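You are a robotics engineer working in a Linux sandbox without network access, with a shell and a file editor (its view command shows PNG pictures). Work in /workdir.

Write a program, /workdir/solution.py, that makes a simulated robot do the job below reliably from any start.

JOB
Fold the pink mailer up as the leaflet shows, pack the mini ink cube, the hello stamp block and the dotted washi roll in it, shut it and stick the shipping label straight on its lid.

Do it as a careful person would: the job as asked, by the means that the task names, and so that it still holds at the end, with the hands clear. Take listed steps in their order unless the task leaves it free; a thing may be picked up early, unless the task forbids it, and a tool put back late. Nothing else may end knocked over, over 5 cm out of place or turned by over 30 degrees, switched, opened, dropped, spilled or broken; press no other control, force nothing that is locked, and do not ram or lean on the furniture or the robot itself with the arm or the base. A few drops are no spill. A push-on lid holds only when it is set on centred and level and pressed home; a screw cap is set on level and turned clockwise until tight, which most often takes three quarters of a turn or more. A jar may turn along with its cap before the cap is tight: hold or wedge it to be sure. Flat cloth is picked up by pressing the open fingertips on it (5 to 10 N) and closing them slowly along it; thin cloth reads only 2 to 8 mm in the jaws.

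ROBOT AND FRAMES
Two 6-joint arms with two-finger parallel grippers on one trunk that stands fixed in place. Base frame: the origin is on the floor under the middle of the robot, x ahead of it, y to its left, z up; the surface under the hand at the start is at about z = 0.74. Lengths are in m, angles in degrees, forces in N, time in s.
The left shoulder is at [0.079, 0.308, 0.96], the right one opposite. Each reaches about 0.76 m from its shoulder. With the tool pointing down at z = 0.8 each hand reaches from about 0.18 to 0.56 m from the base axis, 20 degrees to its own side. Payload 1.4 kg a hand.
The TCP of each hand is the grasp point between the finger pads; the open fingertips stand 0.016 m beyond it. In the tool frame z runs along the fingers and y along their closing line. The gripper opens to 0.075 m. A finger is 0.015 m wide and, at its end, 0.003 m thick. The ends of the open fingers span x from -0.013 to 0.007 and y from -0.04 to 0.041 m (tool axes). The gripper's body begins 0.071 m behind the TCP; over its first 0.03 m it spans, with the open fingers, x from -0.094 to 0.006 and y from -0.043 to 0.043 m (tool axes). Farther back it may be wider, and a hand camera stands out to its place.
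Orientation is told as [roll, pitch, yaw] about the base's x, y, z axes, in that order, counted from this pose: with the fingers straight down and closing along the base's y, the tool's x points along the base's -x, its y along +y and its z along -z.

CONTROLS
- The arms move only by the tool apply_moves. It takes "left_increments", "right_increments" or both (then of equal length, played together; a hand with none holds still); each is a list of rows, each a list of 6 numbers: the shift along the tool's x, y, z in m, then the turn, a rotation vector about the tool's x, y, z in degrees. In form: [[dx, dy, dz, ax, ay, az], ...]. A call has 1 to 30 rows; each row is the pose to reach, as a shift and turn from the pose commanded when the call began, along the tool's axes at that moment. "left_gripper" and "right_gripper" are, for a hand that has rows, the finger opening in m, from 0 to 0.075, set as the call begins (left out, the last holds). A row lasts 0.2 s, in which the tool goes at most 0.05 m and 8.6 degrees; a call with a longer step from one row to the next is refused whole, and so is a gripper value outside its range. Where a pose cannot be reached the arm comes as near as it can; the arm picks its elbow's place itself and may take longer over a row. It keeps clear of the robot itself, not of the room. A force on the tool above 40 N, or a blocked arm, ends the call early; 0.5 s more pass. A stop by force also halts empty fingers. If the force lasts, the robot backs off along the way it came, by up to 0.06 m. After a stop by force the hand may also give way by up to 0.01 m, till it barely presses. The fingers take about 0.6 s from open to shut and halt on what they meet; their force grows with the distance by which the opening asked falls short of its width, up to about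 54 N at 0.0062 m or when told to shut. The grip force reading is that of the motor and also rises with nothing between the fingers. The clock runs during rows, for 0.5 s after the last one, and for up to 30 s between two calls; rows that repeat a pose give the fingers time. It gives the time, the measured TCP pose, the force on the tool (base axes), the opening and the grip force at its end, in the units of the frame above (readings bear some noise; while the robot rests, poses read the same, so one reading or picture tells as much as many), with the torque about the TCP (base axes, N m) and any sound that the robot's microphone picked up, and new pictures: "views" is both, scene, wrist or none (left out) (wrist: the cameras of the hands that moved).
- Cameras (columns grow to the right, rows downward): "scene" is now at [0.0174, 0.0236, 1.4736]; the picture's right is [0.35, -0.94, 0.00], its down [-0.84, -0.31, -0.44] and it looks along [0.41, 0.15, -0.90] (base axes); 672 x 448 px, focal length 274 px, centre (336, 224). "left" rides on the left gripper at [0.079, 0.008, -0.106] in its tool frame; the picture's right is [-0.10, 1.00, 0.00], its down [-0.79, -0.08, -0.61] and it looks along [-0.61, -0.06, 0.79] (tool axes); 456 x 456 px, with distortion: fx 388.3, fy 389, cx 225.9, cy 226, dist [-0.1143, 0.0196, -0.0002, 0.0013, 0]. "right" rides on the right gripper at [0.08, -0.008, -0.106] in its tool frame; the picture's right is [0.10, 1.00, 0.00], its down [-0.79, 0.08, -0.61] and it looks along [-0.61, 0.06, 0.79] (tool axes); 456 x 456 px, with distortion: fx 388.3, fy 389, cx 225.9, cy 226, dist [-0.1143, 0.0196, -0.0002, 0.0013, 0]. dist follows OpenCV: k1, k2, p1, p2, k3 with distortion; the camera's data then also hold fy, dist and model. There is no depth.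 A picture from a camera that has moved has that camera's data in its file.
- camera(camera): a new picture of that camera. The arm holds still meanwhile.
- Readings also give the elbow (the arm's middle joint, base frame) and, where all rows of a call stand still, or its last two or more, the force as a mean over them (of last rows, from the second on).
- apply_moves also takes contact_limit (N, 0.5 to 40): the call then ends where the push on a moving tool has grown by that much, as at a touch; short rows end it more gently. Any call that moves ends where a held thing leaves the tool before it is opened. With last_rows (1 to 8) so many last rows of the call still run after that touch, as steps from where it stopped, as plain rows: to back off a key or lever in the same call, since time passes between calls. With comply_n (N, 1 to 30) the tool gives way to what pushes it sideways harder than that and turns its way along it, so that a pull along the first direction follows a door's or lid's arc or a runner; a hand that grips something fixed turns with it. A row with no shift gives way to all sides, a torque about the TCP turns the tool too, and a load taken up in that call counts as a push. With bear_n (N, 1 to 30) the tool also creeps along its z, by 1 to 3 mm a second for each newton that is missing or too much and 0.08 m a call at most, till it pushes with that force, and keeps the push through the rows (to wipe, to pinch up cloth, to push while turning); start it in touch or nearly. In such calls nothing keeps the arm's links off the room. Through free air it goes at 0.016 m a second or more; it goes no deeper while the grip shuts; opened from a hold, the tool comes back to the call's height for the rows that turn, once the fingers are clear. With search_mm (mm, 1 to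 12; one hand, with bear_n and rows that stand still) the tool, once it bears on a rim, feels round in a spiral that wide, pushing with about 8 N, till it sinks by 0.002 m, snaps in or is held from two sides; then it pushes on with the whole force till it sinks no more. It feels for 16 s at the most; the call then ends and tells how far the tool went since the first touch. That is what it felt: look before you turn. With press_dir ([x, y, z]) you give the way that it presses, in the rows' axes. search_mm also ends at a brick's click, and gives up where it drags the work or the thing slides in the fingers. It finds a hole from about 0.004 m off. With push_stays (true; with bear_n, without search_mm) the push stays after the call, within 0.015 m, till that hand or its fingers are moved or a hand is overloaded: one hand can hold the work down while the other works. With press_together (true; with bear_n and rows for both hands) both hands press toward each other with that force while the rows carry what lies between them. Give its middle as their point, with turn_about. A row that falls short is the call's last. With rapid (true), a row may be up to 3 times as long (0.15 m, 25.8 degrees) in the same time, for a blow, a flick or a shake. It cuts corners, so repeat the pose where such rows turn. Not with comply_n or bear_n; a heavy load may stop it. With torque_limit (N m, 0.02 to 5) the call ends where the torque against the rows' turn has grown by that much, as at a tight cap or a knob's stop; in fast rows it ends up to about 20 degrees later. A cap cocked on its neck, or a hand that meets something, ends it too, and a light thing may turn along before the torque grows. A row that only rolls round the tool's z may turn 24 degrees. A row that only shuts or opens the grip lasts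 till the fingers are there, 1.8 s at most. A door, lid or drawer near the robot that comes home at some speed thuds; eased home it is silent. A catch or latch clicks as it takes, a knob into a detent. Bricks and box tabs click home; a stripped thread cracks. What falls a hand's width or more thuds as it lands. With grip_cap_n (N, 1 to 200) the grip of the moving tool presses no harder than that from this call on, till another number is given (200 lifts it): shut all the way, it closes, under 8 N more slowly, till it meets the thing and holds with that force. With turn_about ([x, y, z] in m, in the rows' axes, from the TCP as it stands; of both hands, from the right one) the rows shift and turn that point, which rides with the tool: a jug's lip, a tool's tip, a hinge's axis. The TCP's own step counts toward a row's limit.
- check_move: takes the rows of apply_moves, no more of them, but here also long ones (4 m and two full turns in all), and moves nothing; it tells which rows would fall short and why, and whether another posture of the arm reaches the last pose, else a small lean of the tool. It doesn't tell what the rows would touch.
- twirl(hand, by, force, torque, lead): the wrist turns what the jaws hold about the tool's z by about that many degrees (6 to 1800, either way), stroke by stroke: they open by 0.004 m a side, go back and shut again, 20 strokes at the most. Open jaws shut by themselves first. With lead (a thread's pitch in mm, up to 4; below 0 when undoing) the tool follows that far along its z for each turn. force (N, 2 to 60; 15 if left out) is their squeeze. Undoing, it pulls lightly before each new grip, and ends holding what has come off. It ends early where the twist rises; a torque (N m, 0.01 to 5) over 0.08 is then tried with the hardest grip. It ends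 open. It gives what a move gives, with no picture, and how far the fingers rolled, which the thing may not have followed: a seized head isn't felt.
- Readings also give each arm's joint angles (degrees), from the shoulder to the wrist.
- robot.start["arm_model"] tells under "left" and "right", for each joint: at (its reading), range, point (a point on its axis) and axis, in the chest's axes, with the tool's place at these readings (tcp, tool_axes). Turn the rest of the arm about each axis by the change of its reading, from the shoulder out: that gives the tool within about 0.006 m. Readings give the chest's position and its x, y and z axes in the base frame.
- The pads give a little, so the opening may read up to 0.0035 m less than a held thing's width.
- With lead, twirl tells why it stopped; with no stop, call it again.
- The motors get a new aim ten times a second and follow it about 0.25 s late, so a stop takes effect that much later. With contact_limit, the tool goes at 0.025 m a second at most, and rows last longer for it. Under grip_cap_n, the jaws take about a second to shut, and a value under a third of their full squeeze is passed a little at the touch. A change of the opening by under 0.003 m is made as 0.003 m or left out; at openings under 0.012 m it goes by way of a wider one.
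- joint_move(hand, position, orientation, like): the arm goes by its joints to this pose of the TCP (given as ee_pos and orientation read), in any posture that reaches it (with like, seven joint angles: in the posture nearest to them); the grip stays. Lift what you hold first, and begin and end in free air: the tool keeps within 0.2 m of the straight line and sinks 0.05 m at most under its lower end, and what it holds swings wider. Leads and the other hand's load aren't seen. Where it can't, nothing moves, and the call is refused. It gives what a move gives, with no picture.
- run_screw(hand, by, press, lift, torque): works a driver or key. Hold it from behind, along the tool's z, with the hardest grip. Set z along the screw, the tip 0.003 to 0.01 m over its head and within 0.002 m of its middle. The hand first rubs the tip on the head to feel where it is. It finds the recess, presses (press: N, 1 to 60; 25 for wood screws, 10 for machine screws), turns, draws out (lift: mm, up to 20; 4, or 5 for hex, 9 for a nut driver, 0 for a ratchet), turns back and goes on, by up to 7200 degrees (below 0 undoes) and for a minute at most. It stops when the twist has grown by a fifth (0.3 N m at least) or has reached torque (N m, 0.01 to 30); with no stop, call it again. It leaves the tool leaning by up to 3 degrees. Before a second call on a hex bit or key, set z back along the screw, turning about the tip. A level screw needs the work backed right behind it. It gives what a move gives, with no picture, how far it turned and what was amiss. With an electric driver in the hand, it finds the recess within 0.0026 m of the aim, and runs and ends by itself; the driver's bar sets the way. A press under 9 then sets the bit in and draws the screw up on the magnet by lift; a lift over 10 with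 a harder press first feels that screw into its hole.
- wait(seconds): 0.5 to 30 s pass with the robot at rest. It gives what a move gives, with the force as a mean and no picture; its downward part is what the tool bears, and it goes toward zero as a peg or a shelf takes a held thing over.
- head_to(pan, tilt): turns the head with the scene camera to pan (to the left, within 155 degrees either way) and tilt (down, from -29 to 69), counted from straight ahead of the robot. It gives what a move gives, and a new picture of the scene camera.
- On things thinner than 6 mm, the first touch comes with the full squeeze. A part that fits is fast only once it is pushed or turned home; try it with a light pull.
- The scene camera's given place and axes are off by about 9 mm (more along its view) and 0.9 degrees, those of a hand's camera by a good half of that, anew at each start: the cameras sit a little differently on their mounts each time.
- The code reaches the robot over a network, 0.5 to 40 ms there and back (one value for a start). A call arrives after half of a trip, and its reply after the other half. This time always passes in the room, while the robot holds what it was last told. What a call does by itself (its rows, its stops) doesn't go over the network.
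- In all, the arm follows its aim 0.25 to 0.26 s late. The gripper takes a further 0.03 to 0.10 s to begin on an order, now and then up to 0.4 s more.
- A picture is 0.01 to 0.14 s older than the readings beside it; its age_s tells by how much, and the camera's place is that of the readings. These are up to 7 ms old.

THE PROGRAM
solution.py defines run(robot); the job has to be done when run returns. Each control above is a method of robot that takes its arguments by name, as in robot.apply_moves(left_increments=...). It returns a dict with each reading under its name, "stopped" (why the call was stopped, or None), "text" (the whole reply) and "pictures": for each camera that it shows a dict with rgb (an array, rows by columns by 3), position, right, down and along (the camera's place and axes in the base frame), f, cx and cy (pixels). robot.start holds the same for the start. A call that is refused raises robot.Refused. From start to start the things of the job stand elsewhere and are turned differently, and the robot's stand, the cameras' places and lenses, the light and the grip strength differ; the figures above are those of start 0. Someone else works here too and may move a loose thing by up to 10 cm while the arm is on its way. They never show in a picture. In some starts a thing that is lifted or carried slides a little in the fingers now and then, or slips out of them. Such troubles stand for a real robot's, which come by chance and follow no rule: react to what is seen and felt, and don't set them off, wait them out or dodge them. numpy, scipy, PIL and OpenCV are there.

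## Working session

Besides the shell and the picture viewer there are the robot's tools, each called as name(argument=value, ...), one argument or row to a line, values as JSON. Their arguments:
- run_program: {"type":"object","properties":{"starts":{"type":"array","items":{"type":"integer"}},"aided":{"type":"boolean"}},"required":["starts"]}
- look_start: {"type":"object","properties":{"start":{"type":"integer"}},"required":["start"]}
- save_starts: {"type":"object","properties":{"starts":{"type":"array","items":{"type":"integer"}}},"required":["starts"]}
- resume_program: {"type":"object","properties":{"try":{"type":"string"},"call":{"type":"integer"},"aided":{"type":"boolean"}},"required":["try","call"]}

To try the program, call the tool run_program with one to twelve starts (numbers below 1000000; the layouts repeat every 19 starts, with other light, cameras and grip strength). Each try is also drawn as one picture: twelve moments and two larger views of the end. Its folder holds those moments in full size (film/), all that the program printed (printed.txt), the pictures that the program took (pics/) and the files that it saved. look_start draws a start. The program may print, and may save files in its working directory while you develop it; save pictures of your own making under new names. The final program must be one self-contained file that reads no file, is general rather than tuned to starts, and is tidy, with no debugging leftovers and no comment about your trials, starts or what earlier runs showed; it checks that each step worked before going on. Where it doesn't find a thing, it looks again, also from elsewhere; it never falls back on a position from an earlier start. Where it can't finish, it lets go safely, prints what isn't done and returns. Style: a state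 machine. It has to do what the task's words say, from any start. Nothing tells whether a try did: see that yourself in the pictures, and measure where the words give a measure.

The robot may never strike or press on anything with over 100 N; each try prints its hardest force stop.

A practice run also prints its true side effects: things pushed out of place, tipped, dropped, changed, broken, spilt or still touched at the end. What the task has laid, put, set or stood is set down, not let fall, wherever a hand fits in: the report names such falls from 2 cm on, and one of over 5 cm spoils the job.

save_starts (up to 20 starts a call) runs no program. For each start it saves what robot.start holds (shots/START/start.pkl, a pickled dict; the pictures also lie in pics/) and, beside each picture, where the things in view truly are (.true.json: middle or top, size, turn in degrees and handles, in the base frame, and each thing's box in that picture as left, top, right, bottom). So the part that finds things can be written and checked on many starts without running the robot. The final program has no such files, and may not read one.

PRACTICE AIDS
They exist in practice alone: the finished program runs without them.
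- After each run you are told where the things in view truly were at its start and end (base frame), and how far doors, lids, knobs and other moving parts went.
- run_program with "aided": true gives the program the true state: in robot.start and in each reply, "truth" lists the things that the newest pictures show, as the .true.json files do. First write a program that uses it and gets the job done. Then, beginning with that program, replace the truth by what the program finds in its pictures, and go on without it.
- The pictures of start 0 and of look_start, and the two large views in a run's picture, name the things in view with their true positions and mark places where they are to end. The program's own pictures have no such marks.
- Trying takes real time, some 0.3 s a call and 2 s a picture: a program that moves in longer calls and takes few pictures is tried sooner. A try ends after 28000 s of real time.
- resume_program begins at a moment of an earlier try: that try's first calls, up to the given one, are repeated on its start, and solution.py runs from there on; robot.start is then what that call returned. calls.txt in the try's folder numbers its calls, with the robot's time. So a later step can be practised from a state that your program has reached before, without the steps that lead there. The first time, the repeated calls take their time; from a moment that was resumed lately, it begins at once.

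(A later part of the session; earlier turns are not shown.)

run_program(
  starts=[137,140,144,146,147,148],
  aided=true,
)

```text
start 137: the program ran to its end; ended at 1078 s after 760 calls; force stops 0; side effects: none; picture: runs/092_start137/film.png
truly, at the start (base frame, m): pink mailer middle [0.295, 0.103, 0.75], turned -90.0 degrees; mini ink cube middle [0.412, 0.479, 0.758], turned 32.0 degrees; pink mailer inside top [0.299, 0.103, 0.752], turned -90.0 degrees; hello stamp block middle [0.394, 0.366, 0.758], turned 89.0 degrees; dotted washi roll middle [0.526, 0.377, 0.757], turned -125.0 degrees; shipping label middle [0.385, -0.212, 0.824], turned -90.0 degrees; pink mailer right outer wall middle [0.295, -0.007, 0.75], turned to 0.0 degrees (shut 90.0, open 0.0); pink mailer right front ear middle [0.218, 0.001, 0.75], turned to -0.0 degrees (shut 90.0, open 0.0); pink mailer front wall middle [0.217, 0.103, 0.75], turned to 0.0 degrees (shut 90.0, open 0.0); pink mailer right wall top middle [0.295, -0.037, 0.75], turned to -0.0 degrees (shut 90.0, open 0.0); pink mailer right back ear middle [0.371, 0.0, 0.75], turned to 0.0 degrees (shut 90.0, open 0.0); pink mailer right inner wall middle [0.295, -0.066, 0.75], turned to -0.0 degrees (shut 90.0, open 0.0); pink mailer back wall middle [0.373, 0.103, 0.75], turned to -0.0 degrees (shut 90.0, open 0.0); green project mat middle [0.37, 0.103, 0.744], turned -90.0 degrees; pink mailer left inner wall middle [0.295, 0.272, 0.75], turned to -0.0 degrees (shut 90.0, open 0.0); pink mailer left front ear middle [0.218, 0.205, 0.75], turned to -0.0 degrees (shut 90.0, open 0.0)
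truly, at the end (base frame, m): shipping label middle [0.395, 0.076, 0.803], turned -86.0 degrees; label feeder middle [0.431, -0.212, 0.786], turned -90.0 degrees; pink mailer left wall top middle [0.386, 0.182, 0.804], turned to 80.8 degrees (shut 90.0, open 0.0); pink mailer left inner wall middle [0.387, 0.179, 0.779], turned to 98.3 degrees (shut 90.0, open 0.0); pink mailer lid middle [0.393, 0.102, 0.801], turned to 91.5 degrees (shut 90.0, open 0.0); pink mailer front wall middle [0.34, 0.099, 0.777], turned to 89.4 degrees (shut 90.0, open 0.0); pink mailer tuck flap middle [0.343, 0.099, 0.776], turned to 88.0 degrees (shut 90.0, open 0.0); pink mailer right wall top middle [0.398, 0.022, 0.804], turned to 85.5 degrees (shut 90.0, open 0.0); green project mat middle [0.37, 0.103, 0.744], turned -90.0 degrees; pink mailer back wall middle [0.443, 0.106, 0.777], turned to 91.1 degrees (shut 90.0, open 0.0); pink mailer right outer wall middle [0.398, 0.019, 0.777], turned to 89.5 degrees (shut 90.0, open 0.0); pink mailer right inner wall middle [0.397, 0.026, 0.778], turned to 93.7 degrees (shut 90.0, open 0.0)
truly, parts that move: pink mailer right outer wall turns from 90 (shut) to 0 (open) degrees: 0 at the start, 0 to 90.5 on the way, 89.5 at the end; pink mailer right front ear turns from 90 (shut) to 0 (open) degrees: -0 at the start, -0 to 154.2 on the way, 89.4 at the end; pink mailer front wall turns from 90 (shut) to 0 (open) degrees: 0 at the start, 0 to 90.1 on the way, 89.4 at the end; pink mailer right wall top turns from 90 (shut) to 0 (open) degrees: -0 at the start, -0.2 to 98.7 on the way, 85.5 at the end; pink mailer right back ear turns from 90 (shut) to 0 (open) degrees: 0 at the start, -8.9 to 156.3 on the way, 89.5 at the end; pink mailer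 right inner wall turns from 90 (shut) to 0 (open) degrees: -0 at the start, -0 to 110.1 on the way, 93.7 at the end; pink mailer back wall turns from 90 (shut) to 0 (open) degrees: -0 at the start, -0 to 146.2 on the way, 91.1 at the end; pink mailer left inner wall turns from 90 (shut) to 0 (open) degrees: -0 at the start, -0 to 110.2 on the way, 98.3 at the end
wing: a wing does not stay folded
leave_label: the label does not come off the finger
leave_label: the label does not come off the finger
leave_label: the label does not come off the finger
leave_label: the label does not come off the finger
Not done: sticking the label on

start 140: the program ran to its end; ended at 1218 s after 892 calls; force stops 0; side effects: none; picture: runs/092_start140/film.png
truly, at the start (base frame, m): pink mailer middle [0.256, 0.02, 0.75], turned -90.0 degrees; mini ink cube middle [0.497, 0.242, 0.758], turned 91.0 degrees; pink mailer inside top [0.26, 0.02, 0.752], turned -90.0 degrees; hello stamp block middle [0.347, 0.23, 0.758], turned -2.0 degrees; dotted washi roll middle [0.482, 0.121, 0.757], turned -74.0 degrees; shipping label middle [0.344, -0.296, 0.824], turned -90.0 degrees; pink mailer right outer wall middle [0.255, -0.09, 0.75], turned to 0.0 degrees (shut 90.0, open 0.0); pink mailer right wall top middle [0.255, -0.12, 0.75], turned to -0.0 degrees (shut 90.0, open 0.0); pink mailer right back ear middle [0.332, -0.083, 0.75], turned to 0.0 degrees (shut 90.0, open 0.0); pink mailer right inner wall middle [0.254, -0.149, 0.75], turned to -0.0 degrees (shut 90.0, open 0.0); pink mailer right front ear middle [0.178, -0.082, 0.75], turned to -0.0 degrees (shut 90.0, open 0.0); pink mailer back wall middle [0.334, 0.019, 0.75], turned to -0.0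 degrees (shut 90.0, open 0.0); green project mat middle [0.331, 0.019, 0.744], turned -90.0 degrees; pink mailer front wall middle [0.178, 0.021, 0.75], turned to 0.0 degrees (shut 90.0, open 0.0); pink mailer right lid wing middle [0.41, -0.072, 0.75], turned to 0.0 degrees (shut 90.0, open 0.0); pink mailer lid middle [0.41, 0.019, 0.75], turned to -0.0 degrees (shut 90.0, open 0.0)
truly, at the end (base frame, m): pink mailer middle [0.375, 0.033, 0.75], turned -89.0 degrees; mini ink cube middle [0.359, 0.064, 0.761], turned 91.0 degrees; pink mailer inside top [0.379, 0.033, 0.752], turned -89.0 degrees; hello stamp block middle [0.358, 0.001, 0.761], turned 0.0 degrees; dotted washi roll middle [0.403, 0.039, 0.76], turned -84.0 degrees; shipping label middle [0.344, -0.296, 0.824], turned -90.0 degrees; label feeder middle [0.389, -0.296, 0.786], turned -90.0 degrees; pink mailer left lid wing middle [0.411, 0.118, 0.854], turned to 47.7 degrees (shut 90.0, open 0.0); pink mailer left wall top middle [0.374, 0.113, 0.804], turned to 87.7 degrees (shut 90.0, open 0.0); pink mailer left outer wall middle [0.374, 0.117, 0.777], turned to 89.5 degrees (shut 90.0, open 0.0); pink mailer left inner wall middle [0.374, 0.109, 0.778], turned to 91.5 degrees (shut 90.0, open 0.0); pink mailer right wall top middle [0.376, -0.047, 0.803], turned to 90.7 degrees (shut 90.0, open 0.0); pink mailer right lid wing middle [0.408, -0.037, 0.854], turned to 94.0 degrees (shut 90.0, open 0.0); pink mailer right front ear middle [0.346, -0.047, 0.776], turned to 89.4 degrees (shut 90.0, open 0.0); pink mailer tuck flap middle [0.403, 0.033, 0.909], turned to 74.3 degrees (shut 90.0, open 0.0); pink mailer right inner wall middle [0.376, -0.043, 0.778], turned to 88.5 degrees (shut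 90.0, open 0.0)
truly, parts that move: pink mailer right outer wall turns from 90 (shut) to 0 (open) degrees: 0 at the start, 0 to 90.5 on the way, 89.5 at the end; pink mailer right wall top turns from 90 (shut) to 0 (open) degrees: -0 at the start, -0.3 to 99.2 on the way, 90.7 at the end; pink mailer right back ear turns from 90 (shut) to 0 (open) degrees: 0 at the start, -1.1 to 154.1 on the way, 90.1 at the end; pink mailer right inner wall turns from 90 (shut) to 0 (open) degrees: -0 at the start, -0 to 110.4 on the way, 88.5 at the end; pink mailer right front ear turns from 90 (shut) to 0 (open) degrees: -0 at the start, -0 to 153.9 on the way, 89.4 at the end; pink mailer back wall turns from 90 (shut) to 0 (open) degrees: -0 at the start, -0 to 143 on the way, 89.7 at the end; pink mailer front wall turns from 90 (shut) to 0 (open) degrees: 0 at the start, 0 to 90 on the way, 89.3 at the end; pink mailer right lid wing turns from 90 (shut) to 0 (open) degrees: 0 at the start, 0 to 158.4 on the way, 94 at the end
shut: the lid does not come down with its flap bent in
shut: the lid does not stay shut
shut: the lid does not stay shut
shut: the lid does not stay shut
Not done: shutting it, sticking the label on

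start 144: the program ran to its end; ended at 204 s after 127 calls; force stops 0; side effects: none; picture: runs/092_start144/film.png
truly, at the start (base frame, m): pink mailer middle [0.319, -0.081, 0.75], turned -97.0 degrees; mini ink cube middle [0.203, 0.204, 0.758], turned -34.0 degrees; pink mailer inside top [0.323, -0.081, 0.752], turned -97.0 degrees; hello stamp block middle [0.421, 0.188, 0.758], turned 83.0 degrees; dotted washi roll middle [0.3, 0.301, 0.757], turned 8.0 degrees; shipping label middle [0.381, -0.309, 0.824], turned -92.0 degrees; pink mailer left inner wall middle [0.34, 0.087, 0.75], turned to -0.0 degrees (shut 90.0, open 0.0); pink mailer front wall middle [0.242, -0.071, 0.75], turned to 0.0 degrees (shut 90.0, open 0.0); pink mailer left wall top middle [0.336, 0.058, 0.75], turned to -0.0 degrees (shut 90.0, open 0.0); pink mailer right front ear middle [0.231, -0.173, 0.75], turned to -0.0 degrees (shut 90.0, open 0.0); pink mailer right outer wall middle [0.306, -0.19, 0.75], turned to 0.0 degrees (shut 90.0, open 0.0); pink mailer left outer wall middle [0.333, 0.029, 0.75], turned to 0.0 degrees (shut 90.0, open 0.0); pink mailer right wall top middle [0.302, -0.219, 0.75], turned to -0.0 degrees (shut 90.0, open 0.0); pink mailer left front ear middle [0.256, 0.03, 0.75], turned to -0.0 degrees (shut 90.0, open 0.0); pink mailer back wall middle [0.397, -0.09, 0.75], turned to -0.0 degrees (shut 90.0, open 0.0); pink mailer right back ear middle [0.383, -0.191, 0.75], turned to 0.0 degrees (shut 90.0, open 0.0)
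truly, at the end (base frame, m): pink mailer middle [0.319, -0.081, 0.75], turned -97.0 degrees; mini ink cube middle [0.203, 0.204, 0.758], turned -34.0 degrees; pink mailer inside top [0.323, -0.081, 0.752], turned -97.0 degrees; hello stamp block middle [0.421, 0.188, 0.758], turned 83.0 degrees; dotted washi roll middle [0.3, 0.301, 0.757], turned 8.0 degrees; shipping label middle [0.381, -0.309, 0.824], turned -92.0 degrees; label feeder middle [0.426, -0.31, 0.786], turned -92.0 degrees; pink mailer right inner wall middle [0.299, -0.248, 0.75], turned to -0.0 degrees (shut 90.0, open 0.0); pink mailer right wall top middle [0.302, -0.219, 0.75], turned to -0.0 degrees (shut 90.0, open 0.0); pink mailer right outer wall middle [0.306, -0.19, 0.75], turned to 0.0 degrees (shut 90.0, open 0.0); pink mailer right front ear middle [0.231, -0.173, 0.75], turned to -0.0 degrees (shut 90.0, open 0.0); pink mailer right back ear middle [0.383, -0.191, 0.75], turned to 0.0 degrees (shut 90.0, open 0.0); pink mailer right lid wing middle [0.462, -0.19, 0.75], turned to 0.0 degrees (shut 90.0, open 0.0); pink mailer front wall middle [0.242, -0.071, 0.75], turned to 0.0 degrees (shut 90.0, open 0.0); pink mailer back wall middle [0.397, -0.09, 0.75], turned to -0.0 degrees (shut 90.0, open 0.0); pink mailer left inner wall middle [0.34, 0.087, 0.75], turned to -0.0 degrees (shut 90.0, open 0.0)
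truly, parts that move: pink mailer left inner wall turns from 90 (shut) to 0 (open) degrees: -0 at the start, -0 to -0 on the way, -0 at the end; pink mailer front wall turns from 90 (shut) to 0 (open) degrees: 0 at the start, 0 to 0 on the way, 0 at the end; pink mailer left wall top turns from 90 (shut) to 0 (open) degrees: -0 at the start, -0 to -0 on the way, -0 at the end; pink mailer right front ear turns from 90 (shut) to 0 (open) degrees: -0 at the start, -0 to -0 on the way, -0 at the end; pink mailer right outer wall turns from 90 (shut) to 0 (open) degrees: 0 at the start, 0 to 0 on the way, 0 at the end; pink mailer left outer wall turns from 90 (shut) to 0 (open) degrees: 0 at the start, 0 to 0 on the way, 0 at the end; pink mailer right wall top turns from 90 (shut) to 0 (open) degrees: -0 at the start, -0 to -0 on the way, -0 at the end; pink mailer left front ear turns from 90 (shut) to 0 (open) degrees: -0 at the start, -0 to -0 on the way, -0 at the end
survey: the ink cube is nowhere to be seen
survey: the ink cube is nowhere to be seen
survey: the ink cube is nowhere to be seen
survey: the ink cube is nowhere to be seen
Not done: folding the mailer up, packing it, shutting it, sticking the label on

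start 146: the program ran to its end; ended at 1026 s after 701 calls; force stops 0; side effects: none; picture: runs/092_start146/film.png
truly, at the start (base frame, m): pink mailer middle [0.279, 0.04, 0.75], turned -86.0 degrees; mini ink cube middle [0.271, 0.296, 0.758], turned -9.0 degrees; pink mailer inside top [0.283, 0.04, 0.752], turned -86.0 degrees; hello stamp block middle [0.264, 0.374, 0.758], turned 89.0 degrees; dotted washi roll middle [0.369, 0.25, 0.757], turned 78.0 degrees; shipping label middle [0.337, -0.306, 0.824], turned -90.0 degrees; pink mailer right outer wall middle [0.288, -0.07, 0.75], turned to 0.0 degrees (shut 90.0, open 0.0); green project mat middle [0.322, 0.009, 0.744], turned -90.0 degrees; pink mailer left inner wall middle [0.266, 0.208, 0.75], turned to -0.0 degrees (shut 90.0, open 0.0); pink mailer right front ear middle [0.211, -0.068, 0.75], turned to -0.0 degrees (shut 90.0, open 0.0); pink mailer right wall top middle [0.29, -0.099, 0.75], turned to -0.0 degrees (shut 90.0, open 0.0); pink mailer front wall middle [0.202, 0.034, 0.75], turned to 0.0 degrees (shut 90.0, open 0.0); pink mailer right back ear middle [0.363, -0.056, 0.75], turned to 0.0 degrees (shut 90.0, open 0.0); pink mailer left wall top middle [0.268, 0.179, 0.75], turned to -0.0 degrees (shut 90.0, open 0.0); pink mailer back wall middle [0.357, 0.046, 0.75], turned to -0.0 degrees (shut 90.0, open 0.0); pink mailer right inner wall middle [0.292, -0.128, 0.75], turned to -0.0 degrees (shut 90.0, open 0.0)
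truly, at the end (base frame, m): shipping label middle [0.358, -0.003, 0.803], turned -89.0 degrees; label feeder middle [0.383, -0.305, 0.786], turned -90.0 degrees; pink mailer left wall top middle [0.357, 0.099, 0.804], turned to 80.4 degrees (shut 90.0, open 0.0); pink mailer left inner wall middle [0.357, 0.096, 0.779], turned to 98.7 degrees (shut 90.0, open 0.0); pink mailer right wall top middle [0.36, -0.061, 0.804], turned to 80.5 degrees (shut 90.0, open 0.0); pink mailer right outer wall middle [0.36, -0.064, 0.777], turned to 89.5 degrees (shut 90.0, open 0.0); pink mailer right inner wall middle [0.36, -0.057, 0.779], turned to 98.6 degrees (shut 90.0, open 0.0)
truly, parts that move: pink mailer right outer wall turns from 90 (shut) to 0 (open) degrees: 0 at the start, 0 to 90.5 on the way, 89.5 at the end; pink mailer left inner wall turns from 90 (shut) to 0 (open) degrees: -0 at the start, -0 to 111.1 on the way, 98.7 at the end; pink mailer right front ear turns from 90 (shut) to 0 (open) degrees: -0 at the start, -0 to 156.3 on the way, 89.4 at the end; pink mailer right wall top turns from 90 (shut) to 0 (open) degrees: -0 at the start, -0.2 to 99.1 on the way, 80.5 at the end; pink mailer front wall turns from 90 (shut) to 0 (open) degrees: 0 at the start, 0 to 90.3 on the way, 89.3 at the end; pink mailer right back ear turns from 90 (shut) to 0 (open) degrees: 0 at the start, -9.5 to 152.1 on the way, 90.1 at the end; pink mailer left wall top turns from 90 (shut) to 0 (open) degrees: -0 at the start, -0 to 99.2 on the way, 80.4 at the end; pink mailer back wall turns from 90 (shut) to 0 (open) degrees: -0 at the start, -0 to 146.8 on the way, 91.2 at the end
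The mailer is folded, packed, shut and labelled.

start 147: the program ran to its end; ended at 257 s after 199 calls; force stops 0; side effects: none; picture: runs/092_start147/film.png
truly, at the start (base frame, m): pink mailer middle [0.477, 0.015, 0.75], turned -149.0 degrees; mini ink cube middle [0.322, 0.148, 0.758], turned -54.0 degrees; pink mailer inside top [0.479, 0.012, 0.752], turned -149.0 degrees; hello stamp block middle [0.491, 0.21, 0.758], turned 96.0 degrees; dotted washi roll middle [0.544, 0.309, 0.757], turned -116.0 degrees; shipping label middle [0.477, -0.369, 0.824], turned -91.0 degrees; pink mailer right inner wall middle [0.333, -0.072, 0.75], turned to -0.0 degrees (shut 90.0, open 0.0); pink mailer right wall top middle [0.357, -0.057, 0.75], turned to -0.0 degrees (shut 90.0, open 0.0); pink mailer right outer wall middle [0.383, -0.041, 0.75], turned to 0.0 degrees (shut 90.0, open 0.0); pink mailer right back ear middle [0.429, -0.103, 0.75], turned to 0.0 degrees (shut 90.0, open 0.0); pink mailer right front ear middle [0.35, 0.028, 0.75], turned to -0.0 degrees (shut 90.0, open 0.0); pink mailer right lid wing middle [0.479, -0.165, 0.75], turned to 0.0 degrees (shut 90.0, open 0.0); pink mailer front wall middle [0.437, 0.082, 0.75], turned to 0.0 degrees (shut 90.0, open 0.0); green project mat middle [0.468, -0.054, 0.744], turned -91.0 degrees; pink mailer back wall middle [0.518, -0.052, 0.75], turned to -0.0 degrees (shut 90.0, open 0.0); pink mailer left front ear middle [0.525, 0.134, 0.75], turned to -0.0 degrees (shut 90.0, open 0.0)
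truly, at the end (base frame, m): pink mailer middle [0.35, -0.054, 0.75], turned -90.0 degrees; mini ink cube middle [0.404, 0.23, 0.758], turned -90.0 degrees; pink mailer inside top [0.354, -0.054, 0.752], turned -90.0 degrees; hello stamp block middle [0.491, 0.21, 0.758], turned 96.0 degrees; dotted washi roll middle [0.544, 0.309, 0.757], turned -116.0 degrees; shipping label middle [0.477, -0.369, 0.824], turned -91.0 degrees; pink mailer right inner wall middle [0.349, -0.223, 0.751], turned to -0.0 degrees (shut 90.0, open 0.0); label feeder middle [0.522, -0.37, 0.786], turned -91.0 degrees; pink mailer right wall top middle [0.349, -0.194, 0.751], turned to -0.0 degrees (shut 90.0, open 0.0); pink mailer left inner wall middle [0.351, 0.115, 0.752], turned to 0.0 degrees (shut 90.0, open 0.0); pink mailer right front ear middle [0.273, -0.156, 0.751], turned to 0.0 degrees (shut 90.0, open 0.0); pink mailer right outer wall middle [0.35, -0.164, 0.751], turned to 0.0 degrees (shut 90.0, open 0.0); pink mailer left wall top middle [0.351, 0.086, 0.751], turned to 0.1 degrees (shut 90.0, open 0.0); pink mailer left front ear middle [0.274, 0.048, 0.751], turned to 1.3 degrees (shut 90.0, open 0.0); pink mailer right back ear middle [0.426, -0.157, 0.751], turned to 0.0 degrees (shut 90.0, open 0.0); pink mailer left outer wall middle [0.351, 0.056, 0.751], turned to 0.7 degrees (shut 90.0, open 0.0)
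truly, parts that move: pink mailer right inner wall turns from 90 (shut) to 0 (open) degrees: -0 at the start, -0 to -0 on the way, -0 at the end; pink mailer right wall top turns from 90 (shut) to 0 (open) degrees: -0 at the start, -0 to -0 on the way, -0 at the end; pink mailer right outer wall turns from 90 (shut) to 0 (open) degrees: 0 at the start, 0 to 0 on the way, 0 at the end; pink mailer right back ear turns from 90 (shut) to 0 (open) degrees: 0 at the start, 0 to 0 on the way, 0 at the end; pink mailer right front ear turns from 90 (shut) to 0 (open) degrees: -0 at the start, -0 to -0 on the way, 0 at the end; pink mailer right lid wing turns from 90 (shut) to 0 (open) degrees: 0 at the start, 0 to 0 on the way, 0 at the end; pink mailer front wall turns from 90 (shut) to 0 (open) degrees: 0 at the start, 0 to 0 on the way, 0 at the end; pink mailer back wall turns from 90 (shut) to 0 (open) degrees: -0 at the start, -0 to -0 on the way, 0 at the end
raise_lid: the left hand cannot reach [572. -19.  17.]
raise_lid: the left hand cannot reach [572. -20.  17.]
raise_lid: the left hand cannot reach [573. -20.   6.]
raise_lid: the left hand cannot reach [573. -20.   6.]
Not done: folding the mailer up, packing it, shutting it, sticking the label on

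start 148: the program ran to its end; ended at 178 s after 113 calls; force stops 0; side effects: none; picture: runs/092_start148/film.png
truly, at the start (base frame, m): pink mailer middle [0.424, -0.052, 0.75], turned 121.0 degrees; mini ink cube middle [0.198, 0.212, 0.758], turned 45.0 degrees; pink mailer inside top [0.42, -0.055, 0.752], turned 121.0 degrees; hello stamp block middle [0.294, 0.18, 0.758], turned -162.0 degrees; dotted washi roll middle [0.42, 0.172, 0.757], turned -10.0 degrees; shipping label middle [0.383, -0.375, 0.824], turned -91.0 degrees; pink mailer left lid wing middle [0.338, -0.211, 0.75], turned to 0.0 degrees (shut 90.0, open 0.0); pink mailer right inner wall middle [0.336, 0.092, 0.75], turned to -0.0 degrees (shut 90.0, open 0.0); pink mailer right wall top middle [0.351, 0.067, 0.75], turned to -0.0 degrees (shut 90.0, open 0.0); pink mailer left back ear middle [0.411, -0.18, 0.75], turned to 0.0 degrees (shut 90.0, open 0.0); pink mailer lid middle [0.291, -0.132, 0.75], turned to -0.0 degrees (shut 90.0, open 0.0); pink mailer right outer wall middle [0.367, 0.042, 0.75], turned to 0.0 degrees (shut 90.0, open 0.0); pink mailer back wall middle [0.357, -0.093, 0.75], turned to -0.0 degrees (shut 90.0, open 0.0); pink mailer right back ear middle [0.305, -0.004, 0.75], turned to 0.0 degrees (shut 90.0, open 0.0); pink mailer right front ear middle [0.436, 0.075, 0.75], turned to -0.0 degrees (shut 90.0, open 0.0); pink mailer tuck flap middle [0.229, -0.17, 0.75], turned to -0.0 degrees (shut 90.0, open 0.0)
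truly, at the end (base frame, m): pink mailer middle [0.424, -0.052, 0.75], turned 121.0 degrees; mini ink cube middle [0.198, 0.212, 0.758], turned 45.0 degrees; pink mailer inside top [0.42, -0.055, 0.752], turned 121.0 degrees; hello stamp block middle [0.294, 0.18, 0.758], turned -162.0 degrees; dotted washi roll middle [0.42, 0.172, 0.757], turned -10.0 degrees; shipping label middle [0.383, -0.375, 0.824], turned -91.0 degrees; label feeder middle [0.428, -0.376, 0.786], turned -91.0 degrees; pink mailer left lid wing middle [0.338, -0.211, 0.75], turned to 0.0 degrees (shut 90.0, open 0.0); pink mailer tuck flap middle [0.229, -0.17, 0.75], turned to -0.0 degrees (shut 90.0, open 0.0); pink mailer right inner wall middle [0.336, 0.092, 0.75], turned to -0.0 degrees (shut 90.0, open 0.0); pink mailer left back ear middle [0.411, -0.18, 0.75], turned to 0.0 degrees (shut 90.0, open 0.0); pink mailer lid middle [0.291, -0.132, 0.75], turned to -0.0 degrees (shut 90.0, open 0.0); pink mailer right wall top middle [0.351, 0.067, 0.75], turned to -0.0 degrees (shut 90.0, open 0.0); pink mailer left inner wall middle [0.511, -0.197, 0.75], turned to -0.0 degrees (shut 90.0, open 0.0); pink mailer right front ear middle [0.436, 0.075, 0.75], turned to -0.0 degrees (shut 90.0, open 0.0); pink mailer right outer wall middle [0.367, 0.042, 0.75], turned to 0.0 degrees (shut 90.0, open 0.0)
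truly, parts that move: pink mailer left lid wing turns from 90 (shut) to 0 (open) degrees: 0 at the start, 0 to 0 on the way, 0 at the end; pink mailer right inner wall turns from 90 (shut) to 0 (open) degrees: -0 at the start, -0 to -0 on the way, -0 at the end; pink mailer right wall top turns from 90 (shut) to 0 (open) degrees: -0 at the start, -0 to -0 on the way, -0 at the end; pink mailer left back ear turns from 90 (shut) to 0 (open) degrees: 0 at the start, 0 to 0 on the way, 0 at the end; pink mailer lid turns from 90 (shut) to 0 (open) degrees: -0 at the start, -0 to -0 on the way, -0 at the end; pink mailer right outer wall turns from 90 (shut) to 0 (open) degrees: 0 at the start, 0 to 0 on the way, 0 at the end; pink mailer back wall turns from 90 (shut) to 0 (open) degrees: -0 at the start, -0 to -0 on the way, -0 at the end; pink mailer right back ear turns from 90 (shut) to 0 (open) degrees: 0 at the start, 0 to 0 on the way, 0 at the end
survey: the ink cube is nowhere to be seen
survey: the ink cube is nowhere to be seen
survey: the ink cube is nowhere to be seen
survey: the ink cube is nowhere to be seen
Not done: folding the mailer up, packing it, shutting it, sticking the label on
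```

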